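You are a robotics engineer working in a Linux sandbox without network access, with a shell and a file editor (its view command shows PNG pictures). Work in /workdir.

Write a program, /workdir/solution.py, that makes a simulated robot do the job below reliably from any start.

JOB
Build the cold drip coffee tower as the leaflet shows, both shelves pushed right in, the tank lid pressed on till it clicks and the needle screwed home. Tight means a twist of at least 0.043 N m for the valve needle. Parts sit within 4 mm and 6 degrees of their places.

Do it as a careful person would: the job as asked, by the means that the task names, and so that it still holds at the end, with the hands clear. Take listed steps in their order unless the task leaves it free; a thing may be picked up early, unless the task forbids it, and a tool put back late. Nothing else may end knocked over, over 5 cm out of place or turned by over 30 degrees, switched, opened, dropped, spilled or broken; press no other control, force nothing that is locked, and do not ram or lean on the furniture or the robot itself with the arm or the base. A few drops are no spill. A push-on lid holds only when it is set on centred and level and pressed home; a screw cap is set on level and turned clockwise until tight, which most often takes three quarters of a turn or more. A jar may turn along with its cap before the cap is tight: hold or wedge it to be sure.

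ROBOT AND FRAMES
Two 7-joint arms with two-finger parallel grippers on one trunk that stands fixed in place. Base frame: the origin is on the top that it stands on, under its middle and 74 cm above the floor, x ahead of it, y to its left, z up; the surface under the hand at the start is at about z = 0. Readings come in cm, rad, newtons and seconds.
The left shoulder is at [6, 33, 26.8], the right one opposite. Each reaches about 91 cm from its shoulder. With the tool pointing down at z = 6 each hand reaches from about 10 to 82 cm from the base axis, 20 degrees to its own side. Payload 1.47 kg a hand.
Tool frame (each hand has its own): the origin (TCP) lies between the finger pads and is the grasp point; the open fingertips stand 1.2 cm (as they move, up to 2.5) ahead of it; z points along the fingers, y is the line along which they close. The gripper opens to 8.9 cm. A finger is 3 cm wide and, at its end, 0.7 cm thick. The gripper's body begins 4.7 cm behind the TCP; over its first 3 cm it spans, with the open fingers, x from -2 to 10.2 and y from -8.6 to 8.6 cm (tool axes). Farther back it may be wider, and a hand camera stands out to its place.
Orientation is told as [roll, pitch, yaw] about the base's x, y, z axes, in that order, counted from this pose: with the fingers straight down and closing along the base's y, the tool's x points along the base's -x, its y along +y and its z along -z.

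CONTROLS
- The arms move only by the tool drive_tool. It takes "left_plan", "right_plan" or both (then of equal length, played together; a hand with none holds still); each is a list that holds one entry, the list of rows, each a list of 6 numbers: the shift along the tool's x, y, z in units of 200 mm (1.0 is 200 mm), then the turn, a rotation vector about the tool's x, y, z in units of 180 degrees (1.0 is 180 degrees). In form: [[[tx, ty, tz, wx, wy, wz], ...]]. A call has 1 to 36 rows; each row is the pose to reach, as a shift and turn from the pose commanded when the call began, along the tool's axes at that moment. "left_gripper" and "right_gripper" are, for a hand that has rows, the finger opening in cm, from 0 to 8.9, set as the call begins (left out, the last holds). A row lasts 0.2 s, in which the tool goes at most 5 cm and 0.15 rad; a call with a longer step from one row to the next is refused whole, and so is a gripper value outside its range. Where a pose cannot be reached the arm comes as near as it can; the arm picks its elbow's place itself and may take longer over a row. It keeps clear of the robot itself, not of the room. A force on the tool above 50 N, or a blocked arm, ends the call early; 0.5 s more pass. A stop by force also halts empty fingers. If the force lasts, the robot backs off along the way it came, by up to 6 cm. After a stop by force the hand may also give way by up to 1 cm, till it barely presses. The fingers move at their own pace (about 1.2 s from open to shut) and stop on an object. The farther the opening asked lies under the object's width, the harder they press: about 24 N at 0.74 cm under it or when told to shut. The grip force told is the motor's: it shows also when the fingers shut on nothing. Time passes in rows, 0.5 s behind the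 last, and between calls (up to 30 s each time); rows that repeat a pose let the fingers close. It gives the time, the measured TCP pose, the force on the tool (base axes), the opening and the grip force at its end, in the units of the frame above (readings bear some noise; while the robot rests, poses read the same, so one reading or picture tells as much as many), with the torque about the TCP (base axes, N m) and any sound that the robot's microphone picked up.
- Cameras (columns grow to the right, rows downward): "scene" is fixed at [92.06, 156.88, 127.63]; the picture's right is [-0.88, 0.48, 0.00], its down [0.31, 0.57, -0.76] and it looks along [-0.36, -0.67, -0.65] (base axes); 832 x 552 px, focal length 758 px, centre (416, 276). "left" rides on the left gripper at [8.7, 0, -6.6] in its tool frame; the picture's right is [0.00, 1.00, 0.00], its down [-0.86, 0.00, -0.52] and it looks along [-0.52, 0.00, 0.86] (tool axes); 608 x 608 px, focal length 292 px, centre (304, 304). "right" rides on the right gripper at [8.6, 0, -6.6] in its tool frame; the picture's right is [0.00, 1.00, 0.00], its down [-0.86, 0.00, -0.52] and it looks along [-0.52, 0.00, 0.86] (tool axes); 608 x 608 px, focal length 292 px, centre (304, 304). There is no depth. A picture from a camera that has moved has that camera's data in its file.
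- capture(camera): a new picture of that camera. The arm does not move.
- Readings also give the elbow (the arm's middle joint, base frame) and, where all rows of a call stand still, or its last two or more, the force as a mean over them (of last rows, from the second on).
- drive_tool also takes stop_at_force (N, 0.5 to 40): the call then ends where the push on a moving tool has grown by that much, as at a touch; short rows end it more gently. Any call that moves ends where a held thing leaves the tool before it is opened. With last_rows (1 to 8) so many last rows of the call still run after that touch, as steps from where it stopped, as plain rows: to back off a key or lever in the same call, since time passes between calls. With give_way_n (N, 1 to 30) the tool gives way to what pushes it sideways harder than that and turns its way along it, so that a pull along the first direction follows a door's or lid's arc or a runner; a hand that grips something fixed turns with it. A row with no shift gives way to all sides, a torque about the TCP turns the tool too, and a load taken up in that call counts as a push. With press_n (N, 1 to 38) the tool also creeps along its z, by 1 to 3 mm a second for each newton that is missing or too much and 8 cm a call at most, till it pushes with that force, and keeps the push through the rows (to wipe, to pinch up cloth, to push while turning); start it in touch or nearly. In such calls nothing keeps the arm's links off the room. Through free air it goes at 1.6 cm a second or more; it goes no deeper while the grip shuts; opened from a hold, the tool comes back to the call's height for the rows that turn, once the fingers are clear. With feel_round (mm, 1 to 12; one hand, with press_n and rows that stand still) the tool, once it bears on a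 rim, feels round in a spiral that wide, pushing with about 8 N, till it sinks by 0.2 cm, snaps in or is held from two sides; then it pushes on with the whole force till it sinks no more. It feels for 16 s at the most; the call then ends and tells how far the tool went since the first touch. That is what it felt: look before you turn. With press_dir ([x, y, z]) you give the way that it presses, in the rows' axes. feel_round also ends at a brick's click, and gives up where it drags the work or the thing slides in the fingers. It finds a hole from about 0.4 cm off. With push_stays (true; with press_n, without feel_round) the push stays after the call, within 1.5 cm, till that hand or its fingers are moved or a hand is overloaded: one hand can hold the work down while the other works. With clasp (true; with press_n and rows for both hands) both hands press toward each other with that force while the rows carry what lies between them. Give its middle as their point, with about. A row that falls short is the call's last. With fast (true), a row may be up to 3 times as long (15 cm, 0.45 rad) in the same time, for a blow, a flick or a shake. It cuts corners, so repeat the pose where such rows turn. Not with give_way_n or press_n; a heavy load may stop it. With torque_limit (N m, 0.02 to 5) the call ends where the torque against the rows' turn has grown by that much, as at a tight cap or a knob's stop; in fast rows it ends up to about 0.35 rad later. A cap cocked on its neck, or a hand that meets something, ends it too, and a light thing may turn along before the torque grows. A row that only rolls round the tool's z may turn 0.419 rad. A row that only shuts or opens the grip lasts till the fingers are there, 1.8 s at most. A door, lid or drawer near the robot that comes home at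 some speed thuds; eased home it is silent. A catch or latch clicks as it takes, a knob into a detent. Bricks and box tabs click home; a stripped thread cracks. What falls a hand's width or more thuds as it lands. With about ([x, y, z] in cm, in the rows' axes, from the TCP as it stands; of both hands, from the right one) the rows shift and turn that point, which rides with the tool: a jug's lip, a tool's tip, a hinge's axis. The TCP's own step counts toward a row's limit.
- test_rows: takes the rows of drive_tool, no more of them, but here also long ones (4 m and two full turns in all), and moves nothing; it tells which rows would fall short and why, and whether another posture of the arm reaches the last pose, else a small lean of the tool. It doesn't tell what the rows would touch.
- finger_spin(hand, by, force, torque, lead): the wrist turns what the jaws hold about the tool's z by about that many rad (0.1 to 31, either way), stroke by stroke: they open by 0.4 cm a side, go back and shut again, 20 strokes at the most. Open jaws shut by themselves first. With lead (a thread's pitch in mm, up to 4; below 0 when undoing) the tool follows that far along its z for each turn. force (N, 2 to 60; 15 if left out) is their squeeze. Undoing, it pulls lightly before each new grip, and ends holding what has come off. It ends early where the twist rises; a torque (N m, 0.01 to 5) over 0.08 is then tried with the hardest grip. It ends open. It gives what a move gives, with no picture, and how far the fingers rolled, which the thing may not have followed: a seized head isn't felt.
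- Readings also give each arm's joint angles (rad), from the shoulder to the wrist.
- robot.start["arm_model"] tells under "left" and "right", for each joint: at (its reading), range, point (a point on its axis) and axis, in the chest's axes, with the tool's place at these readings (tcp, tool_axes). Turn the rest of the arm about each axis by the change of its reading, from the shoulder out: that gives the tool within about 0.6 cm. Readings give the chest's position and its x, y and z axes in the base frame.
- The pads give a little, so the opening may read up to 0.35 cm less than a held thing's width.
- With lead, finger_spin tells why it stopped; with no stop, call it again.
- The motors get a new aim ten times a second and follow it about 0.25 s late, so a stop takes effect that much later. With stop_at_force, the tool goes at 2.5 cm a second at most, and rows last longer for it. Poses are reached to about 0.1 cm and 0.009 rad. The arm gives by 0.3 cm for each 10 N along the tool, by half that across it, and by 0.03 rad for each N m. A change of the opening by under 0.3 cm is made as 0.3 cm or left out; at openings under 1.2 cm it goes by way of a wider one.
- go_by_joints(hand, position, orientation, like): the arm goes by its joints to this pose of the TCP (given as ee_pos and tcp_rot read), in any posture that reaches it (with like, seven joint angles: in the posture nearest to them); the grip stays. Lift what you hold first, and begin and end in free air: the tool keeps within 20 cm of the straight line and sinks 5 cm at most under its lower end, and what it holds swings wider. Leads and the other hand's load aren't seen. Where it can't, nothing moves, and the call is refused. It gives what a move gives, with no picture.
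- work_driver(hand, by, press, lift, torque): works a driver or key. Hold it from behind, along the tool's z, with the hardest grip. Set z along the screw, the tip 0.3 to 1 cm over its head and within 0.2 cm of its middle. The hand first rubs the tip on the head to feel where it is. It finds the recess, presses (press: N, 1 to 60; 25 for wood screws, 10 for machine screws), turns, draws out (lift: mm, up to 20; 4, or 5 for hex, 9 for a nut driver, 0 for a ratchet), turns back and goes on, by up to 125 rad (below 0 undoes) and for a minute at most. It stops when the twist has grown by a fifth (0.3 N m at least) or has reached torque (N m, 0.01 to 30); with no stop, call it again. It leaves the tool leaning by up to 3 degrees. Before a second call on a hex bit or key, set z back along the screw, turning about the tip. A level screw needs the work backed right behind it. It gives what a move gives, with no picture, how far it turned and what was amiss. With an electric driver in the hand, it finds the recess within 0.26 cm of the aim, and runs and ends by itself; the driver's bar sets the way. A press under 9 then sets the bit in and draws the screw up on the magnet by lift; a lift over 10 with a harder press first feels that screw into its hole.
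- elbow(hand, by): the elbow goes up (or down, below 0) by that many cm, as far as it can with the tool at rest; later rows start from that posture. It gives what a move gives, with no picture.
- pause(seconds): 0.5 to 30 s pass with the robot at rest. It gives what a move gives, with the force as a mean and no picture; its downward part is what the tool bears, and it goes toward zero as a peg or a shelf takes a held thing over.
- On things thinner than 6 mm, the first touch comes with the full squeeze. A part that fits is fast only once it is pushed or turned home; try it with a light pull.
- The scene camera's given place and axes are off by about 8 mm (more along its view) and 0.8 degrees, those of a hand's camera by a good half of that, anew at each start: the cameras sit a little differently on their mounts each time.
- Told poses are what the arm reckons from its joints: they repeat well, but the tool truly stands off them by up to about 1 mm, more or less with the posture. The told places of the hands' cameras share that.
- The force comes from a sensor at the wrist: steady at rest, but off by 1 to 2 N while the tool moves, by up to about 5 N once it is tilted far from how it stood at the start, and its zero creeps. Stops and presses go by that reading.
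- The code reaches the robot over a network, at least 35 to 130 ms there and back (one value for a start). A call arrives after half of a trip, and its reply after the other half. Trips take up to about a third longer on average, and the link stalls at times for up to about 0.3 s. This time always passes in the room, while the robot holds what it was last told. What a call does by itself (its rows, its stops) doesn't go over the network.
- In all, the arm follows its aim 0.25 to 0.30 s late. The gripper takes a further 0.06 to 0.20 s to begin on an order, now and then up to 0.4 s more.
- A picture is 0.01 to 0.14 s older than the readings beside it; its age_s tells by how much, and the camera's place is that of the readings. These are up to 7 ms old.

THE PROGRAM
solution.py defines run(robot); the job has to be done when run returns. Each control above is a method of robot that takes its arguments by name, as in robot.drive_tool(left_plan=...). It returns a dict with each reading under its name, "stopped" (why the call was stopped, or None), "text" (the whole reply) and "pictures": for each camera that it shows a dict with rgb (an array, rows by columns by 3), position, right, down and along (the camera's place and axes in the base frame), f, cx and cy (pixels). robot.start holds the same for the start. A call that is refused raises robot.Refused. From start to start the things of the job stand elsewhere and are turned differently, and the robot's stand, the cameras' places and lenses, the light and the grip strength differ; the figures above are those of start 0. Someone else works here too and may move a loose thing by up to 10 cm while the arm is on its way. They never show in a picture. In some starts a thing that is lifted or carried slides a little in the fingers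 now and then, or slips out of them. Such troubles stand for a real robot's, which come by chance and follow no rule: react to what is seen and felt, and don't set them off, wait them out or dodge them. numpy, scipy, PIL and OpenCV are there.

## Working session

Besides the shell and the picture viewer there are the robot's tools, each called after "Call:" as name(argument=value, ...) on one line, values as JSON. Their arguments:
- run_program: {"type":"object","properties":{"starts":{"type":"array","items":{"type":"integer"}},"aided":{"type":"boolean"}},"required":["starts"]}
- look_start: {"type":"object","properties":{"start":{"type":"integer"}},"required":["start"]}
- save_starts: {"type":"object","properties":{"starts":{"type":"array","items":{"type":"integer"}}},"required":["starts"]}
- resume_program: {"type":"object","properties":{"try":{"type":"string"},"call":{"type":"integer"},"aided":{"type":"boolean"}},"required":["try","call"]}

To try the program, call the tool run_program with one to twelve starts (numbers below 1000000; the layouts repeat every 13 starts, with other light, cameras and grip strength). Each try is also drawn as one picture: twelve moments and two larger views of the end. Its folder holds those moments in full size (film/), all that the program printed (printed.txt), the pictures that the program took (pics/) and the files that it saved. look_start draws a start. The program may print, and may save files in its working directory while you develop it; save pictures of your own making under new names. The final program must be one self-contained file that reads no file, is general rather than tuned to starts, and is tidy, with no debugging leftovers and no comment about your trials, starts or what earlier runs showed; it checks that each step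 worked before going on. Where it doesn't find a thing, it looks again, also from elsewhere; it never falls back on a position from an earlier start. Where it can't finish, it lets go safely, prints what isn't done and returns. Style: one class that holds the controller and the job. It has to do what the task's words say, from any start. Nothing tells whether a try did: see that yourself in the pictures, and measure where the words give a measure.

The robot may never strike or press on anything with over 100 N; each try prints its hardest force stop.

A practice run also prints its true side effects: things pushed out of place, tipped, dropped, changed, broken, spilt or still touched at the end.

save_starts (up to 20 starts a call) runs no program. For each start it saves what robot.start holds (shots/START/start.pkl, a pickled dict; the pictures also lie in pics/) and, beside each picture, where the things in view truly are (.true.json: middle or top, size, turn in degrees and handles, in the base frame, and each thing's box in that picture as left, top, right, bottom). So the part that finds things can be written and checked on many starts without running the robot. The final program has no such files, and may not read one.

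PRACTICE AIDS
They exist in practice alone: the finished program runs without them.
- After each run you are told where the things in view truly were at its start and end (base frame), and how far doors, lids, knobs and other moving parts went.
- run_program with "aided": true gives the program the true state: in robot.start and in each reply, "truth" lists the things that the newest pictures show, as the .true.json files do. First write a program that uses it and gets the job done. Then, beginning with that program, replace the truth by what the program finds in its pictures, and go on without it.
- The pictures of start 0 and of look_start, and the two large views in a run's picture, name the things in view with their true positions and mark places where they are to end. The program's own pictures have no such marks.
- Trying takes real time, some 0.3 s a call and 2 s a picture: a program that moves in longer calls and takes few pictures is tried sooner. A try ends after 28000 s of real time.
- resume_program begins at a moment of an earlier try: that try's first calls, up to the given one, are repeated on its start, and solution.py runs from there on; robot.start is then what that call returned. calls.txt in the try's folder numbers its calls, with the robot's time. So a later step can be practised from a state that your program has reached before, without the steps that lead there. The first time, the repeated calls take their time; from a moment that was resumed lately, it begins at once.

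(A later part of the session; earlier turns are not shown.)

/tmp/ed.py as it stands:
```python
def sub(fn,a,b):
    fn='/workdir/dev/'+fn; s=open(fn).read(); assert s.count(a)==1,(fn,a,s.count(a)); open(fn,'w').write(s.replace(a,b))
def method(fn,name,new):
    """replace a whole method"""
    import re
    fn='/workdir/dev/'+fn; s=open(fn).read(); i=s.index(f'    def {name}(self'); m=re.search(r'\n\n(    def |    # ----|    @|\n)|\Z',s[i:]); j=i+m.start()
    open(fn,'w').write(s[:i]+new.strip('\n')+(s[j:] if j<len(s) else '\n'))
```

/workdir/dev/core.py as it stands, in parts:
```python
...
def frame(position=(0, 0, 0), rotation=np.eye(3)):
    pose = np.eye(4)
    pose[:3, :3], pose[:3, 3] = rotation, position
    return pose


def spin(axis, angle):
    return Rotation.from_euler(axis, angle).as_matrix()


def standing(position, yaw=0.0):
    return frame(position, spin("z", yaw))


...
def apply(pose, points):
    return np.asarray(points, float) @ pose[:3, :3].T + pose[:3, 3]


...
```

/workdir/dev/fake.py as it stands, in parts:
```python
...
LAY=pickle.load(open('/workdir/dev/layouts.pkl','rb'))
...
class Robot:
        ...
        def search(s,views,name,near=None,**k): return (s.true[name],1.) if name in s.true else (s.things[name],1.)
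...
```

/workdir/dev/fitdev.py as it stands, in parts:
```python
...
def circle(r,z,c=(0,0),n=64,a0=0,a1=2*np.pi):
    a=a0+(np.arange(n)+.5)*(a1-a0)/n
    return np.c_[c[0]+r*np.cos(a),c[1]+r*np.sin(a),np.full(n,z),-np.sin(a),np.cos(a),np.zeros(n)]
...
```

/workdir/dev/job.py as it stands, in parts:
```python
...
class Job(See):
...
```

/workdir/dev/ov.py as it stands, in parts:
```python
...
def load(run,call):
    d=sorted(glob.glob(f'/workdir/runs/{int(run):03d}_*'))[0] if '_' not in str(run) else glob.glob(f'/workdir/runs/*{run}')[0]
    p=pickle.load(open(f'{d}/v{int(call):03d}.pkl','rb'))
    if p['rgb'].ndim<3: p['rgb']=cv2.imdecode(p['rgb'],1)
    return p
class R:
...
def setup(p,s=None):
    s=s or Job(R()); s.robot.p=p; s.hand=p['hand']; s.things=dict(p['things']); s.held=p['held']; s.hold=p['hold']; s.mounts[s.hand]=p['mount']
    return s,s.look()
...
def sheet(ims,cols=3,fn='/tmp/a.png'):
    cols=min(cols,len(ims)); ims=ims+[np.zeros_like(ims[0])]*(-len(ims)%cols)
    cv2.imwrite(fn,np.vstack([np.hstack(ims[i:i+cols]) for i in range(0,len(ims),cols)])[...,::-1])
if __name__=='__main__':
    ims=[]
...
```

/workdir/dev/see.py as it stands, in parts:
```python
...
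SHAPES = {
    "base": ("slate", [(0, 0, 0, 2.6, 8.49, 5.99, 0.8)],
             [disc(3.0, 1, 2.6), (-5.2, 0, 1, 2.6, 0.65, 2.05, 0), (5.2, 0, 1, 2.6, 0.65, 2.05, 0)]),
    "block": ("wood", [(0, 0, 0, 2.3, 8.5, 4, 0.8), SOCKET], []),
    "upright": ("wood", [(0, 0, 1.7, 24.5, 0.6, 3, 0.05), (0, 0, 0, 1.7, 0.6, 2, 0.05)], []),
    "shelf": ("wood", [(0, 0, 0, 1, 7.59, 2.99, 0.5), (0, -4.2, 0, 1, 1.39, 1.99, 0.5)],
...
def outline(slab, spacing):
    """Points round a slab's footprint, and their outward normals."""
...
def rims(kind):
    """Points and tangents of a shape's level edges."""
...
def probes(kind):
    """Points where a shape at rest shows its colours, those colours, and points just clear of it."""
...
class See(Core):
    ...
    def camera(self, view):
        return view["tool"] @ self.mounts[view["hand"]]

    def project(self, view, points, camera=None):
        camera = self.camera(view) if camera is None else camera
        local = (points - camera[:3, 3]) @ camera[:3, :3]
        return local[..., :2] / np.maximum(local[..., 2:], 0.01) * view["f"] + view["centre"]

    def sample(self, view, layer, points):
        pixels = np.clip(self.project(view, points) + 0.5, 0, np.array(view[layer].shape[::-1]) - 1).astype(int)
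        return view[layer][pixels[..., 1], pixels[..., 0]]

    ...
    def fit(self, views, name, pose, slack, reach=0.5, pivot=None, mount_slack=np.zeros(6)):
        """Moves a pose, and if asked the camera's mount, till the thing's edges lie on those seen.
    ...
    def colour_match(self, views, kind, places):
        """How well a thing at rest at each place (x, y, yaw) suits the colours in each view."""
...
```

```bash
cd /workdir; cat runs/044_start33/log.txt | cut -c1-220 | head -70; echo; cat runs/044_start38/log.txt | cut -c1-220 | head -70
```

```text
#8 search rack 0.51 [12.23 12.04 0.00 y46.8 t0.0]
#8 search leaflet 0.33 [23.29 61.12 13.25 y-72.2 t54.0]
#8 search base 0.77 [40.55 21.91 0.00 y-132.7 t0.0]
#26 calibrated 0.94 [40.38 22.37 0.00 y-132.7 t0.0] [ 9.12 -0.03 -7.66]
#26 search leaflet 0.42 [29.08 60.39 13.25 y42.3 t54.0]
#29 search leaflet 0.44 [29.14 60.46 13.25 y42.3 t54.0]
#29 search rack 0.65 [11.48 12.48 0.00 y47.2 t0.0]
#29 search lower shelf 0.95 [18.86 -11.04 0.00 y111.3 t0.0]
#29 search upper shelf 0.94 [44.30 2.89 0.00 y-44.4 t0.0]
#29 search carafe 0.85 [41.59 40.80 0.00 y0.0 t0.0]
#29 search ring 0.89 [63.44 12.42 0.00 y0.0 t0.0]
#29 search collar 0.95 [54.25 29.72 0.00 y0.0 t0.0]
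#29 search glass 0.67 [53.93 15.53 0.00 y0.0 t0.0]
#29 search basket 0.26 [48.47 41.75 0.00 y0.0 t0.0]
#29 search plate 0.87 [64.85 22.22 0.00 y0.0 t0.0]
#29 search nozzle 0.89 [49.27 52.27 0.00 y0.0 t0.0]
#29 search tank 0.47 [56.91 49.20 0.00 y0.0 t0.0]
#29 search lid 0.93 [58.05 38.97 0.00 y0.0 t0.0]
#29 search needle 0.68 [34.45 33.39 0.21 y-14.9 t81.9]
#31 search basket 0.12 [68.42 51.03 0.00 y0.0 t0.0]
#33 search basket 0.17 [-0.05 -5.66 0.00 y0.0 t0.0]
#35 search basket 0.24 [-1.30 59.12 0.00 y0.0 t0.0]
#37 search basket 0.18 [5.09 50.31 0.00 y0.0 t0.0]
#39 search basket 0.17 [2.36 -6.22 0.00 y0.0 t0.0]
#41 search basket 0.21 [-1.81 -11.86 0.00 y0.0 t0.0]
#43 search basket 0.15 [16.65 -22.23 0.00 y0.0 t0.0]
#45 search basket 0.22 [7.56 23.88 0.00 y0.0 t0.0]
#49 search basket 0.32 [18.68 50.13 0.00 y0.0 t0.0]
#50 GO off by 10.95 from [-1.12 -0.25 -0.07  1.88  0.36  1.37 -1.23] plan [-1.82 -0.53  0.24  1.99 -0.11  2.    2.53] got [-1.38 -0.39  0.12  1.92  0.1   1.62  0.39] stopped (left hand): the force on the tool passed its 
#50 !! go_by_joints stops so far: 1, the hardest at 50 N / stopped (left hand): the force on the tool passed its limit at 50 N (the readings are from after the stop); the commanded pose is now the measured one
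#53 search basket 0.24 [21.00 -23.65 0.00 y0.0 t0.0]
#55 search basket 0.13 [13.55 -15.96 0.00 y0.0 t0.0]
#55 search basket 0.13 [13.55 -15.96 0.00 y0.0 t0.0]
#55 Not finished: the basket is nowhere to be seen. Parts not in place: carafe, ring, first upright, second upright, lower shelf, collar, glass, basket, plate, upper shelf, nozzle, tank, lid, needle.
#57 DONE cpu 35

#7 search rack 0.57 [14.56 10.52 0.00 y12.9 t0.0]
#7 search leaflet 0.52 [29.28 56.36 13.25 y58.3 t54.0]
#7 search base 0.86 [38.72 18.64 0.00 y38.7 t0.0]
#21 calibrated 0.95 [38.26 18.85 0.00 y38.3 t0.0] [ 8.45  0.24 -5.99]
#21 search leaflet 0.38 [29.31 56.49 13.25 y57.7 t54.0]
#24 search leaflet 0.39 [29.31 56.48 13.25 y57.8 t54.0]
#24 search rack 0.63 [14.10 10.84 0.00 y12.6 t0.0]
#24 search lower shelf 0.98 [39.41 -3.15 0.00 y-40.0 t0.0]
#24 search upper shelf 0.94 [17.52 -9.74 0.00 y43.5 t0.0]
#24 search carafe 0.49 [52.09 14.35 0.00 y0.0 t0.0]
#24 search ring 0.89 [61.88 20.51 0.00 y0.0 t0.0]
#24 search collar 0.84 [66.20 11.13 0.00 y0.0 t0.0]
#24 search glass 0.39 [50.98 30.63 0.00 y0.0 t0.0]
#24 search basket 0.17 [62.72 42.64 0.00 y0.0 t0.0]
#24 search plate 0.86 [54.67 43.57 0.00 y0.0 t0.0]
#24 search nozzle 0.79 [78.70 33.88 0.00 y0.0 t0.0]
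#24 search tank 0.45 [62.36 47.72 0.00 y0.0 t0.0]
#24 search lid 0.92 [71.56 41.90 0.00 y0.0 t0.0]
#24 search needle 0.60 [22.84 -1.38 0.21 y-121.3 t81.9]
#26 search basket 0.16 [87.79 31.95 0.00 y0.0 t0.0]
#28 search basket 0.10 [55.93 -51.78 0.00 y0.0 t0.0]
#30 search basket 0.31 [23.73 38.69 0.00 y0.0 t0.0]
#32 search basket 0.18 [-0.58 44.95 0.00 y0.0 t0.0]
#34 search basket 0.18 [2.74 -3.86 0.00 y0.0 t0.0]
#36 search basket 0.12 [3.93 -3.31 0.00 y0.0 t0.0]
#38 search basket 0.31 [10.95 -29.70 0.00 y0.0 t0.0]
#40 search basket 0.15 [48.16 -24.71 0.00 y0.0 t0.0]
#43 search basket 0.23 [55.68 22.99 0.00 y0.0 t0.0]
#45 search basket 0.16 [12.42 -22.32 0.00 y0.0 t0.0]
#47 search basket 0.16 [6.99 72.33 0.00 y0.0 t0.0]
#50 search basket 0.15 [6.98 26.21 0.00 y0.0 t0.0]
#52 search basket 0.23 [-18.10 -9.97 0.00 y0.0 t0.0]
#52 search basket 0.17 [41.91 60.84 0.00 y0.0 t0.0]
#52 Not finished: the basket is nowhere to be seen. Parts not in place: carafe, ring, first upright, second upright, lower shelf, collar, glass, basket, plate, upper shelf, nozzle, tank, lid, needle.
#54 DONE cpu 36
```

```bash
cd /workdir; ls runs/044_start33 | tr '\n' ' '; ls runs/044_start38 | tr '\n' ' '; cat > /tmp/b.py <<'E'
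import sys; sys.path.insert(0,'/workdir/dev')
from ov import *
PAL=np.array([(128,128,128),(180,255,255),(255,255,255),(255,240,200),(60,70,100),(0,0,0),(0,0,0),(0,200,170),(60,120,255),(255,200,0),(150,70,40),(200,150,90),(255,0,255),(0,90,0)],np.uint8)
ims=[]
for run in ('044_start33','044_start38'):
    d=f'/workdir/runs/{run}'; n=0
    for f in sorted(glob.glob(d+'/v*.pkl'))[:9]:
        p=load(run,f[-7:-4]); s,v=setup(p)
        t=[t for t in p['truth'] or [] if 'basket' in t['name']]
        if not t: continue
        t=t[0]; c=np.array([*t['centre'][:2],3.8]); px=s.project(v,c)
        if not(30<px[0]<578 and 30<px[1]<500): continue
        x,y=px.astype(int); a=p['rgb'][y-30:y+30,x-30:x+30]; b=PAL[v['labels'][y-30:y+30,x-30:x+30]]
        logs=np.log(cv2.GaussianBlur(p['rgb'].astype(np.float32),(0,0),1.)+8)
        tint=np.dstack([logs.mean(2),logs[...,0]-logs[...,1],logs[...,2]-logs[...,1]]); tb=np.median(tint[v['labels']==0],axis=0)
        print(run,f[-7:-4],t['centre'],p['rgb'][y,x],tint[y,x]-tb,tb)
        n+=1
        if n<=4: ims.append(cv2.resize(np.hstack([a,b]),None,fx=3,fy=3,interpolation=cv2.INTER_NEAREST))
sheet(ims,4)
E
python3 /tmp/b.py
```

```text
calls.txt film film.png log.txt pics printed.txt solution.py v004.pkl v008.pkl v012.pkl v015.pkl v019.pkl v022.pkl v024.pkl v026.pkl v029.pkl v031.pkl v033.pkl v035.pkl v037.pkl v039.pkl v041.pkl v043.pkl v045.pkl v049.pkl v053.pkl v055.pkl calls.txt film film.png log.txt pics printed.txt solution.py v004.pkl v007.pkl v011.pkl v013.pkl v015.pkl v017.pkl v019.pkl v021.pkl v024.pkl v026.pkl v028.pkl v030.pkl v032.pkl v034.pkl v036.pkl v038.pkl v040.pkl v043.pkl v045.pkl v047.pkl v050.pkl v052.pkl 044_start33 004 [63.1, 12.9, 2.0] [64 57 55] [-0.88  0.12 -0.03] [ 5.07 -0.02  0.02]
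044_start33 008 [63.1, 12.9, 2.0] [52 49 51] [-0.88  0.13 -0.02] [ 4.95 -0.08  0.04]
044_start33 012 [63.1, 12.9, 2.0] [61 55 56] [-0.85  0.11 -0.01] [ 5.03 -0.02  0.02]
044_start33 015 [63.1, 12.9, 2.0] [48 45 46] [-1.09  0.1  -0.01] [ 5.03 -0.02  0.02]
044_start33 024 [63.1, 12.9, 2.0] [17 17 18] [-1.09  0.04  0.01] [ 5.04 -0.02  0.02]
044_start33 026 [63.1, 12.9, 2.0] [63 57 55] [-0.89  0.12 -0.04] [ 5.07 -0.02  0.02]
044_start33 029 [63.1, 12.9, 2.0] [49 43 43] [-1.01  0.12 -0.03] [ 4.98 -0.02  0.02]
044_start38 004 [61.6, 20.8, 2.0] [56 50 45] [-0.82  0.1  -0.04] [ 4.85  0.01 -0.07]
044_start38 011 [61.6, 20.8, 2.0] [49 41 35] [-0.91  0.13 -0.03] [ 4.83  0.01 -0.07]
044_start38 013 [61.6, 20.8, 2.0] [51 46 41] [-0.92  0.1  -0.03] [ 4.87  0.01 -0.07]
044_start38 015 [61.6, 20.8, 2.0] [52 44 40] [-0.9   0.11 -0.02] [ 4.85  0.02 -0.07]
044_start38 017 [61.6, 20.8, 2.0] [34 32 27] [-1.06  0.05 -0.03] [ 4.68  0.02 -0.07]
044_start38 019 [61.6, 20.8, 2.0] [55 47 41] [-0.78  0.1  -0.04] [ 4.77  0.01 -0.07]
044_start38 021 [61.6, 20.8, 2.0] [53 47 42] [-0.88  0.11 -0.03] [ 4.88  0.01 -0.07]
```

View /tmp/a.png

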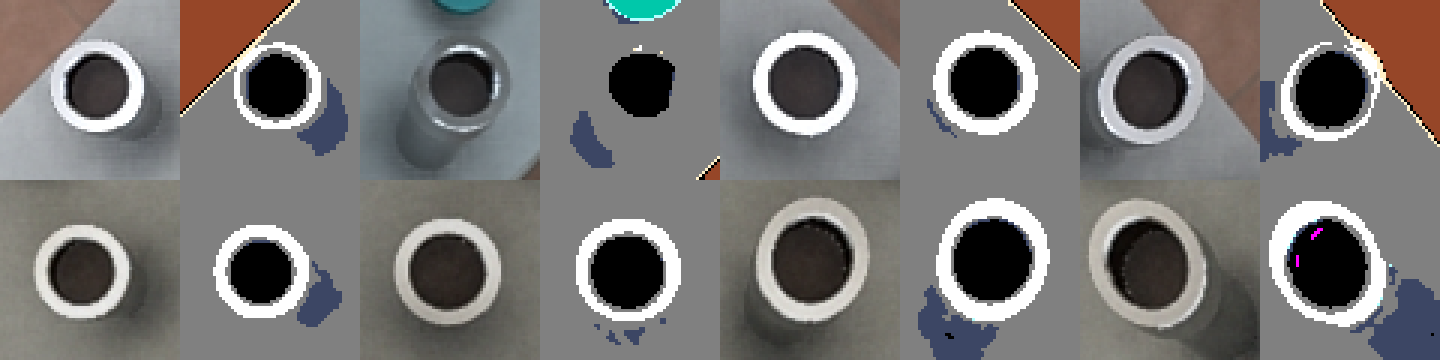

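```bash
cd /workdir; cat > dev/surv.py <<'E'
"""offline check of the survey's searches on saved runs"""
import sys,os; os.environ['OMP_NUM_THREADS']='1'; sys.path.insert(0,'/workdir/dev')
from ov import *
import re
from fake import LAY
def survey_views(run):
    d=f'/workdir/runs/{run}'; log=open(d+'/log.txt').read()
    n=int(re.search(r'#(\d+) search lower shelf',log).group(1))
    ps=[load(run,f[-7:-4]) for f in sorted(glob.glob(d+'/v*.pkl')) if int(f[-7:-4])<=n]
    s=Job(R()); vs=[]
    for p in ps:
        s,v=setup(p,s); v['rgb']=p['rgb']; v['truth']=p['truth']; vs.append(v)
    s.things={k:ps[-1]['things'][k] for k in ['base'] if k in ps[-1]['things']}
    return s,vs
def true_of(vs):
    out={}
    for v in vs:
        for t in v['truth'] or []:
            L=out.setdefault(t['name'].split()[-1],[])
            if not any(np.linalg.norm(np.subtract(t['centre'][:2],u['centre'][:2]))<1 for u in L): L.append(t)
    return out
RUNS=[os.path.basename(os.path.dirname(f)) for f in sorted(glob.glob('/workdir/runs/*/log.txt')) if 'search lower shelf' in open(f).read()[:3000] and int(os.path.basename(os.path.dirname(f))[:3])>=36]
if __name__=='__main__':
    print(RUNS)
    s,vs=survey_views(RUNS[-1]); T=true_of(vs)
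    for k,L in T.items(): print(k,{a:b for a,b in L[0].items() if a not in('box','name')})
E
python3 dev/surv.py | cut -c1-250; grep -h "search leaflet" runs/044_start36/log.txt runs/044_start26/log.txt runs/044_start27/log.txt runs/044_start30/log.txt runs/044_start34/log.txt runs/044_start35/log.txt runs/044_start37/log.txt
```

```text
['036_start0', '036_start5', '038_start0', '038_start17', '038_start21', '038_start6', '041_start0', '041_start15', '041_start16', '041_start6', '044_start26', '044_start27', '044_start30', '044_start33', '044_start34', '044_start35', '044_start36', 
base {'centre': [38.3, 18.9, 1.3], 'size': [17.0, 12.0, 2.6], 'yaw': -142.0, 'tilt': 0, 'foot_top_z': [0.0, 2.6]}
upright {'centre': [8.8, 9.6, 12.8], 'size': [1.2, 6.0, 24.5], 'yaw': 13.0, 'tilt': 0, 'foot_top_z': [0.6, 25.1]}
shelf {'centre': [38.5, -4.4, 0.5], 'size': [15.2, 9.2, 1.0], 'yaw': -40.0, 'tilt': 0, 'foot_top_z': [0.0, 1.0]}
carafe {'centre': [52.2, 14.4, 3.6], 'size': [5.8, 5.8, 7.2], 'yaw': 121.0, 'tilt': 0, 'foot_top_z': [0.0, 7.2]}
ring {'centre': [50.2, 3.4, 0.9], 'size': [5.8, 5.7, 1.7], 'yaw': 147.0, 'tilt': 0, 'foot_top_z': [0.0, 1.7]}
collar {'centre': [66.3, 11.2, 0.9], 'size': [5.2, 5.1, 1.8], 'yaw': -42.0, 'tilt': 0, 'foot_top_z': [0.0, 1.8]}
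glass {'centre': [51.0, 30.7, 3.1], 'size': [5.0, 5.0, 6.1], 'yaw': 149.0, 'tilt': 0, 'foot_top_z': [0.0, 6.1]}
basket {'centre': [61.6, 20.8, 2.0], 'size': [5.4, 5.3, 4.0], 'yaw': 138.0, 'tilt': 0, 'foot_top_z': [0.0, 4.0]}
plate {'centre': [54.7, 43.7, 1.2], 'size': [4.8, 4.8, 2.4], 'yaw': 173.0, 'tilt': 0, 'foot_top_z': [0.0, 2.4]}
nozzle {'centre': [78.9, 34.0, 1.2], 'size': [5.2, 5.1, 2.3], 'yaw': 44.0, 'tilt': 0, 'foot_top_z': [0.0, 2.3]}
tank {'centre': [62.4, 47.8, 3.6], 'size': [5.8, 5.8, 7.1], 'yaw': 39.0, 'tilt': 0, 'foot_top_z': [0.0, 7.1]}
lid {'centre': [71.6, 42.0, 0.8], 'size': [5.8, 5.7, 1.6], 'yaw': -139.0, 'tilt': 0, 'foot_top_z': [0.0, 1.6]}
needle {'centre': [25.0, 2.1, 0.8], 'size': [2.4, 2.4, 8.5], 'yaw': -66.0, 'tilt': 82, 'foot_top_z': [-1.2, 2.8]}
leaflet {'centre': [29.4, 56.6, 13.3], 'size': [42.0, 19.3, 26.5], 'yaw': 58.0, 'tilt': 0, 'foot_top_z': [0.0, 26.5]}
block {'centre': [14.1, 10.8, 2.3], 'size': [17.0, 8.0, 4.5], 'yaw': 13.0, 'tilt': 0, 'foot_top_z': [0.0, 4.5]}
#7 search leaflet 0.34 [17.64 59.58 13.25 y-112.6 t54.0]
#23 search leaflet 0.37 [2.02 62.90 13.25 y87.4 t54.0]
#27 search leaflet 0.13 [17.29 59.07 13.25 y-113.8 t54.0]
#7 search leaflet 0.31 [10.27 64.06 13.25 y-117.3 t54.0]
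#24 search leaflet 0.34 [0.32 64.59 13.25 y-26.1 t54.0]
#28 search leaflet 0.23 [-1.15 58.70 13.25 y-15.9 t54.0]
#8 search leaflet 0.34 [2.81 60.03 13.25 y-17.3 t54.0]
#22 search leaflet 0.25 [2.23 60.18 13.25 y-16.8 t54.0]
#26 search leaflet 0.31 [-29.69 36.50 13.25 y90.0 t54.0]
#7 search leaflet 0.32 [44.84 61.27 13.25 y-155.0 t54.0]
#24 search leaflet 0.54 [38.81 64.77 13.25 y33.6 t54.0]
#27 search leaflet 0.35 [38.44 64.52 13.25 y33.9 t54.0]
#7 search leaflet 0.50 [34.10 58.73 13.25 y43.6 t54.0]
#22 search leaflet 0.41 [33.67 58.24 13.25 y43.9 t54.0]
#25 search leaflet 0.44 [33.67 58.24 13.25 y43.9 t54.0]
#9 search leaflet 0.36 [10.93 66.33 13.25 y-121.4 t54.0]
#25 search leaflet 0.36 [4.76 66.66 13.25 y92.6 t54.0]
#29 search leaflet 0.37 [4.85 64.77 13.25 y92.6 t54.0]
#8 search leaflet 0.43 [24.03 65.35 13.25 y55.0 t54.0]
#23 search leaflet 0.32 [24.78 65.62 13.25 y55.0 t54.0]
#26 search leaflet 0.32 [24.78 65.62 13.25 y55.0 t54.0]
```

```bash
cd /workdir; cat > /tmp/b.py <<'E'
import sys; sys.path.insert(0,'/workdir/dev')
from surv import *
PAL=np.array([(128,128,128),(180,255,255),(255,255,255),(255,240,200),(60,70,100),(0,0,0),(0,0,0),(0,200,170),(60,120,255),(255,200,0),(150,70,40),(200,150,90),(255,0,255),(0,90,0)],np.uint8)
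PAL[3]=(255,120,200)
ims=[]
for run in sys.argv[1:]:
    s,vs=survey_views(run); t=true_of(vs)['leaflet'][0]; print(run,t['centre'],t['yaw'])
    T=standing((*t['centre'][:2],0),np.radians(t['yaw']))@AT_REST['leaflet']
    sc=s.colour_match(vs,'leaflet',np.array([[*t['centre'][:2],np.radians(t['yaw'])]]))[:,0]; print(sc)
    vis=[(s.sample(v,'sight',apply(T,probes('leaflet')[0]*0+np.c_[np.random.uniform(-20,20,48),np.random.uniform(-16,16,48),np.zeros(48)]))>99).mean() for v in vs]
    for i in np.argsort(vis)[::-1][:2]:
        v=vs[i]; a=v['rgb'].copy()
        for x,y in s.project(v,apply(T,rims('leaflet')[:,:3])): cv2.circle(a,(int(x),int(y)),1,(255,0,0),-1)
        ims+= [cv2.resize(a,(400,400),interpolation=cv2.INTER_AREA),cv2.resize(PAL[v['labels']],(400,400),interpolation=cv2.INTER_AREA)]
sheet(ims,4)
E
python3 /tmp/b.py 044_start26 044_start27 044_start36
```

```text
044_start26 [3.4, 63.4, 13.3] 97.0
[0.21 0.   0.37 0.56 0.27 0.   0.   0.12 0.09]
044_start27 [9.0, 66.0, 13.3] 90.0
[0.4  0.   0.07 0.48 0.33 0.   0.   0.16 0.08]
044_start36 [2.0, 62.1, 13.3] 88.0
[0.11 0.   0.   0.44 0.51 0.   0.   0.   0.  ]
```

View /tmp/a.png

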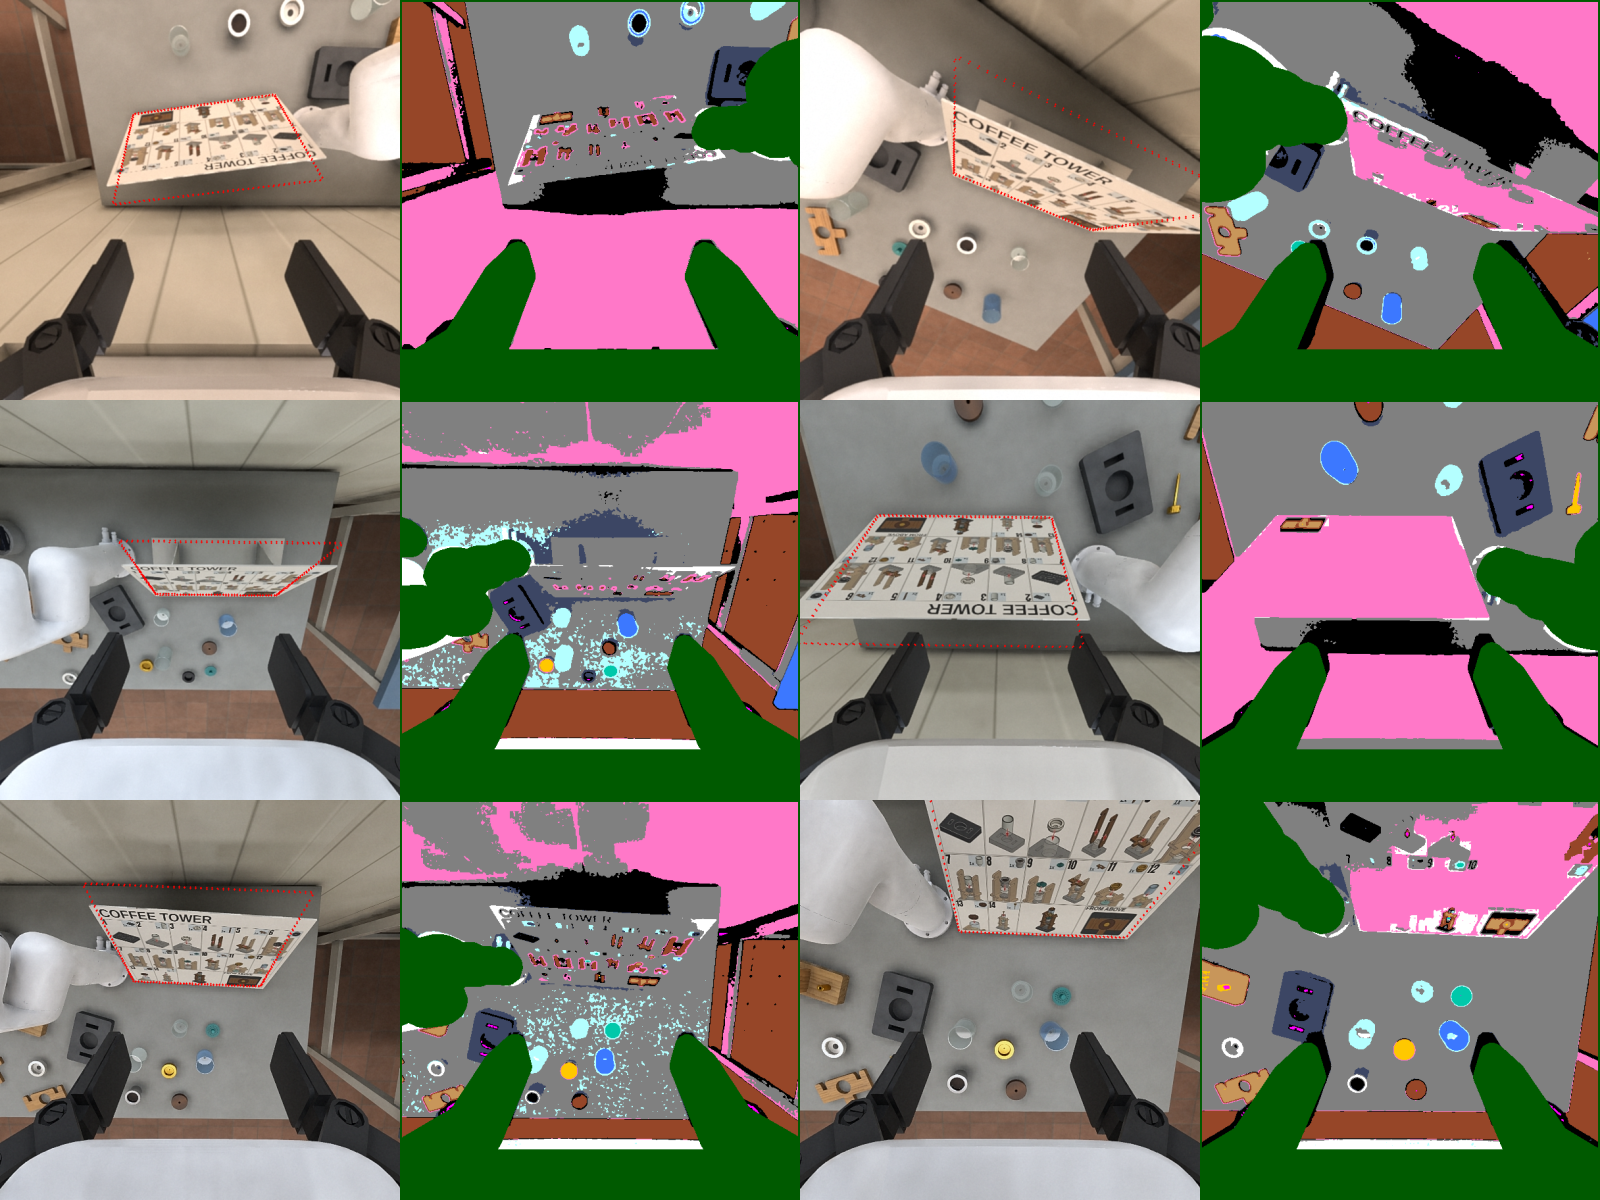

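```bash
cd /workdir; cat > /tmp/b.py <<'E'
import sys; sys.path.insert(0,'/workdir/dev')
from surv import *
ims=[]
REST=frame((0,-2.9,13.25),spin('x',1.10))
def printed(rgb):
    light=np.log(cv2.GaussianBlur(rgb.astype(np.float32),(0,0),0.7).mean(axis=2)+8)
    ink=cv2.morphologyEx(light,cv2.MORPH_BLACKHAT,np.ones((7,7)))>0.15
    return cv2.GaussianBlur(ink.astype(np.float32),(0,0),8)
for run in sys.argv[1:]:
    s,vs=survey_views(run); t=true_of(vs)['leaflet'][0]; print(run,t['centre'],t['yaw'])
    T=standing((*t['centre'][:2],0),np.radians(t['yaw']))@REST
    vis=[(s.sample(v,'sight',apply(T,np.c_[np.random.uniform(-20,20,48),np.random.uniform(-14,14,48),np.zeros(48)]))>99).mean() for v in vs]
    for i in np.argsort(vis)[::-1][:2]:
        v=vs[i]; a=v['rgb'].copy()
        for x,y in s.project(v,apply(T,outline((0,0,0,0,21,14.85,.05),1.)[0])): cv2.circle(a,(int(x),int(y)),1,(255,0,0),-1)
        d=printed(v['rgb']); b=cv2.applyColorMap(np.clip(d*255/.4,0,255).astype(np.uint8),cv2.COLORMAP_JET)[...,::-1].copy(); b[v['sight']<np.inf]=0
        ims+= [cv2.resize(a,(350,350),interpolation=cv2.INTER_AREA),cv2.resize(b,(350,350),interpolation=cv2.INTER_AREA)]
sheet(ims,4)
E
python3 /tmp/b.py 044_start26 044_start27 044_start33
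```

```text
044_start26 [3.4, 63.4, 13.3] 97.0
044_start27 [9.0, 66.0, 13.3] 90.0
044_start33 [28.6, 59.7, 13.3] 42.0
```

View /tmp/a.png

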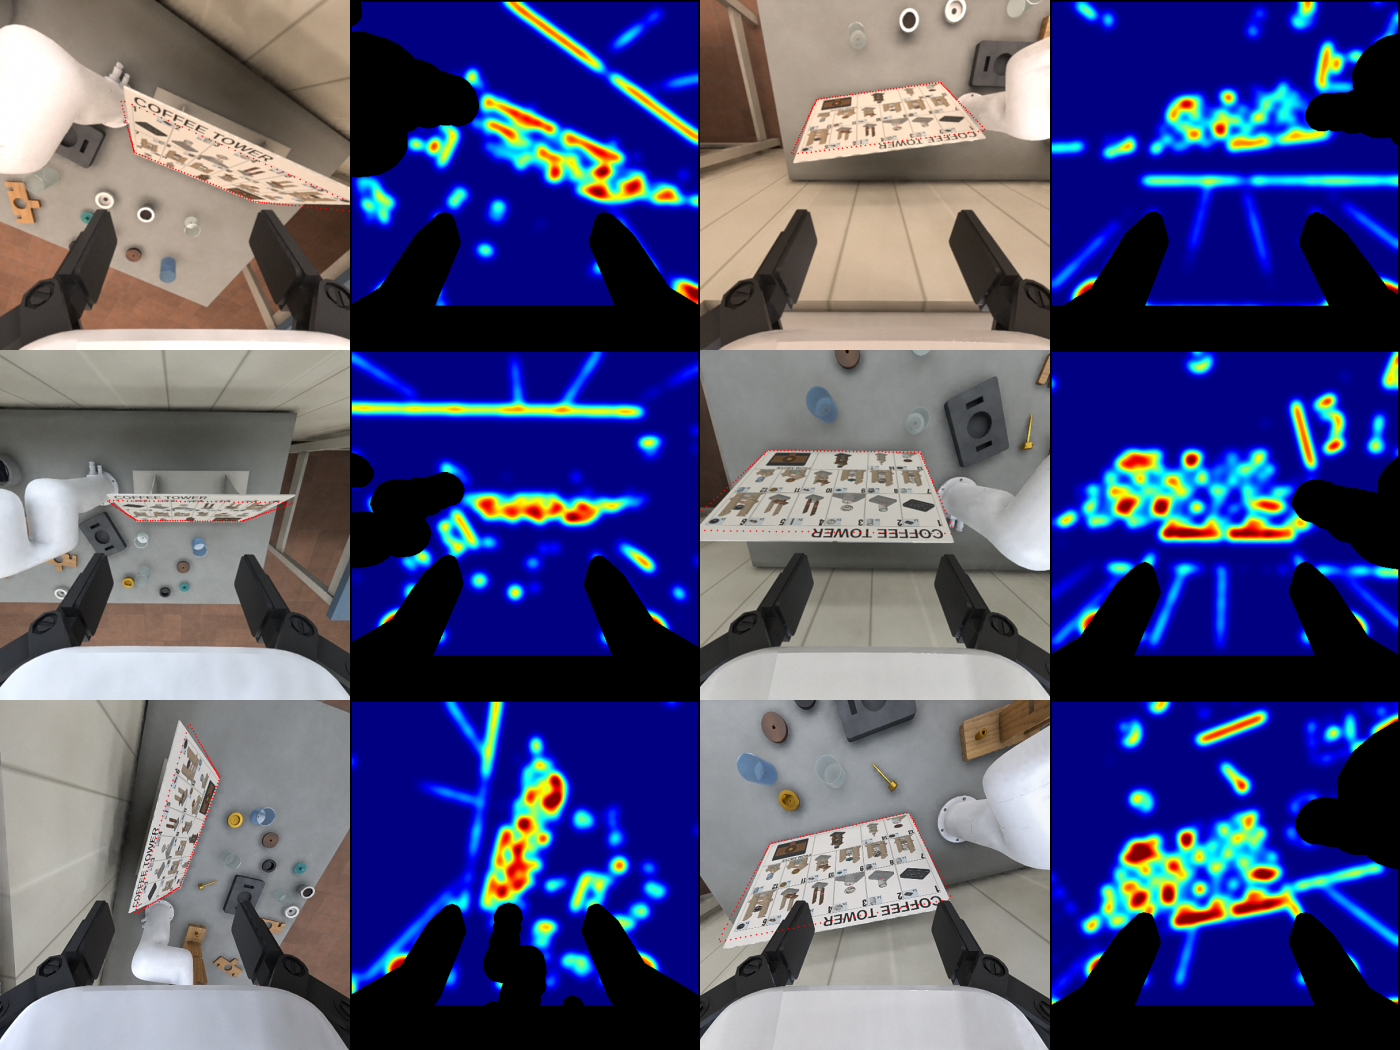

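```bash
cd /workdir; cp -r dev dev_old3; cp /tmp/ed.py dev/ed.py; cat > /tmp/b.py <<'E'
import sys; sys.path.insert(0,'/workdir/dev')
from surv import *
import see
see.SHAPES['leaflet']=("paper", [(0, 0, -0.3, 0, 21, 14.85, 0.05)], [])
for run in RUNS[-9:]:
    s,vs=survey_views(run); t=true_of(vs)['leaflet'][0]; vs=[v for v in vs if v['hand']==s.hand]
    B=standing((*t['centre'][:2],0),np.radians(t['yaw']))
    T=B@frame((0,-2.2,13.6),spin('x',1.047))
    P,_,f=s.fit(vs,'leaflet',T,[1,1,1,.05,0,.05],1.5,B@frame((0,-2.2,13.6)))
    D=np.linalg.inv(B)@P; print(run,round(f,2),D[:3,3],Rotation.from_matrix(D[:3,:3]).as_euler('xyz'))
s,vs=survey_views('044_start38'); T=true_of(vs); ims=[]
for k in ('ring','collar','plate','nozzle','lid','basket','glass','carafe','tank'):
    c=T[k][0]['centre']; v=min([v for v in vs if s.sample(v,'sight',np.array(c))>99],key=lambda v:np.linalg.norm(s.camera(v)[:3,3]-c))
    x,y=s.project(v,np.array(c)).astype(int); ims.append(cv2.resize(cv2.getRectSubPix(v['rgb'],(70,70),(float(x),float(y))),(160,160),interpolation=cv2.INTER_CUBIC))
sheet(ims,9)
E
python3 /tmp/b.py
```

```text
044_start26 0.84 [ 0.02 -2.14 13.49] [1.04 0.   0.01]
044_start27 0.83 [-0.02 -2.23 13.54] [1.04 0.   0.01]
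044_start30 0.82 [-0.04 -2.06 13.69] [ 1.04 -0.   -0.  ]
044_start33 0.76 [-0.03 -2.07 13.63] [1.04 0.   0.01]
044_start34 0.73 [-0.03 -2.12 13.69] [ 1.04 -0.   -0.  ]
044_start35 0.79 [ 0.04 -2.14 13.61] [ 1.04 -0.   -0.01]
044_start36 0.74 [-0.03 -2.06 13.52] [ 1.03 -0.   -0.01]
044_start37 0.72 [ 0.04 -2.08 13.67] [1.03 0.   0.  ]
044_start38 0.84 [-0.07 -2.14 13.46] [ 1.04 -0.   -0.  ]
```

View /tmp/a.png

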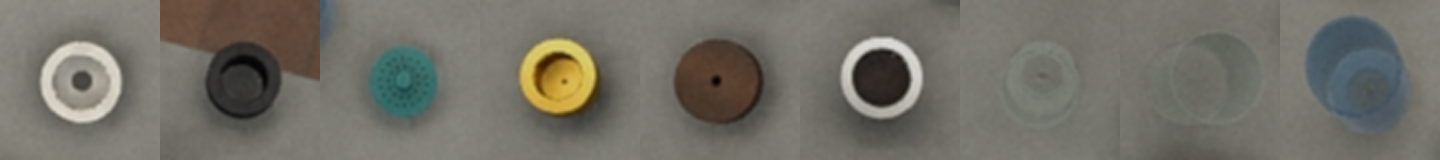

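```bash
cd /workdir; grep -l "slipped\|left the" runs/*/log.txt; grep -B8 -A6 "slipped" runs/044_start30/log.txt | cut -c1-260 | head -40; grep -n "^ *2[0-9][0-9]" runs/044_start30/calls.txt | head -3; head -3 runs/044_start30/calls.txt
```

```text
runs/041_start16/log.txt
runs/044_start30/log.txt
#189 refit lower shelf 0.90 [0.02 0.03 0.  ] [36.13 22.23 10.61 y74.9 t0.0]
#196 lowered (0, 0) -0.04 [-0.2 -0.3  1. ]
#200 refit collar 0.94 [ 0.01 -0.04  0.  ] [36.14 22.19 10.81 y-44.9 t0.0]
#200    TRUE collar [36.2, 22.2] z[10.8, 12.6] y55.0 t0
#200 SAVED glass 346.40
#204 refit glass 0.94 [ 0.   -0.07  0.  ] [48.66 37.02 0.00 y0.0 t0.0]
#207 refit glass 0.75 [0.01 0.04 0.  ] [48.67 37.06 0.00 y0.0 t0.0]
#208 grip glass 4.92 23.7 [ 0.02  0.02 -0.06]
#210 CALL drive_tool it slipped out of the fingers
#210    from [-0.04  0.08 -0.06  2.38  0.01  0.69 -1.67] to 0
#210 glass: it slipped out of the fingers
#212 search glass 0.18 [45.28 37.42 0.00 y0.0 t0.0]
#214 search glass 0.33 [45.27 37.53 0.00 y0.0 t0.0]
#216 search glass 0.57 [45.19 37.38 0.00 y0.0 t0.0]
#219 refit glass 0.33 [-0.07  0.16  0.  ] [45.12 37.55 0.00 y0.0 t0.0]
#219 search glass 0.25 [45.12 37.54 0.00 y0.0 t0.0]
#221 search glass 0.26 [45.33 37.37 0.00 y0.0 t0.0]
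200:200 346.5 s capture
201:201 348.0 s drive_tool
202:202 350.9 s go_by_joints
1 1.0 s drive_tool
2 2.2 s drive_tool
3 8.2 s go_by_joints
```

```bash
cd /workdir; for f in $(grep -l "slipped" runs/*/log.txt); do echo $f; grep -B4 -A1 "slipped" $f | cut -c1-230 | head -8; done; grep -h "SAVED carafe" runs/044*/log.txt; grep -c . runs/044*/calls.txt
```

```text
runs/041_start16/log.txt
#281 SAVED upper shelf 479.30
#286 refit upper shelf 0.97 [ 0.   -0.02  0.  ] [34.71 -17.99 0.00 y163.1 t0.0]
#289 refit upper shelf 0.85 [-0.06  0.02  0.  ] [34.65 -17.97 0.00 y163.1 t0.0]
#290 grip upper shelf 2.79 27.9 [-0.    0.06 -0.02]
#294 CALL go_by_joints it slipped out of the fingers
#294    from [0.86 0.16 0.02 2.19 0.12 0.74 1.98] to [ 0.33 -0.01  0.04  1.97 -0.05  1.27 -0.49]
#294 upper shelf: it slipped out of the fingers
#296 search upper shelf 0.94 [40.14 8.97 0.00 y81.4 t0.0]
runs/044_start30/log.txt
#200 SAVED glass 346.40
#204 refit glass 0.94 [ 0.   -0.07  0.  ] [48.66 37.02 0.00 y0.0 t0.0]
#207 refit glass 0.75 [0.01 0.04 0.  ] [48.67 37.06 0.00 y0.0 t0.0]
#208 grip glass 4.92 23.7 [ 0.02  0.02 -0.06]
#210 CALL drive_tool it slipped out of the fingers
#210    from [-0.04  0.08 -0.06  2.38  0.01  0.69 -1.67] to 0
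#210 glass: it slipped out of the fingers
#212 search glass 0.18 [45.28 37.42 0.00 y0.0 t0.0]
#72 SAVED carafe 151.00
#58 SAVED carafe 117.90
#35 SAVED carafe 76.70
#33 SAVED carafe 77.80
#39 SAVED carafe 88.40
#52 SAVED carafe 112.20
#35 SAVED carafe 79.00
runs/044_start26/calls.txt:553
runs/044_start27/calls.txt:563
runs/044_start30/calls.txt:623
runs/044_start33/calls.txt:57
runs/044_start34/calls.txt:557
runs/044_start35/calls.txt:535
runs/044_start36/calls.txt:216
runs/044_start37/calls.txt:544
runs/044_start38/calls.txt:54
```

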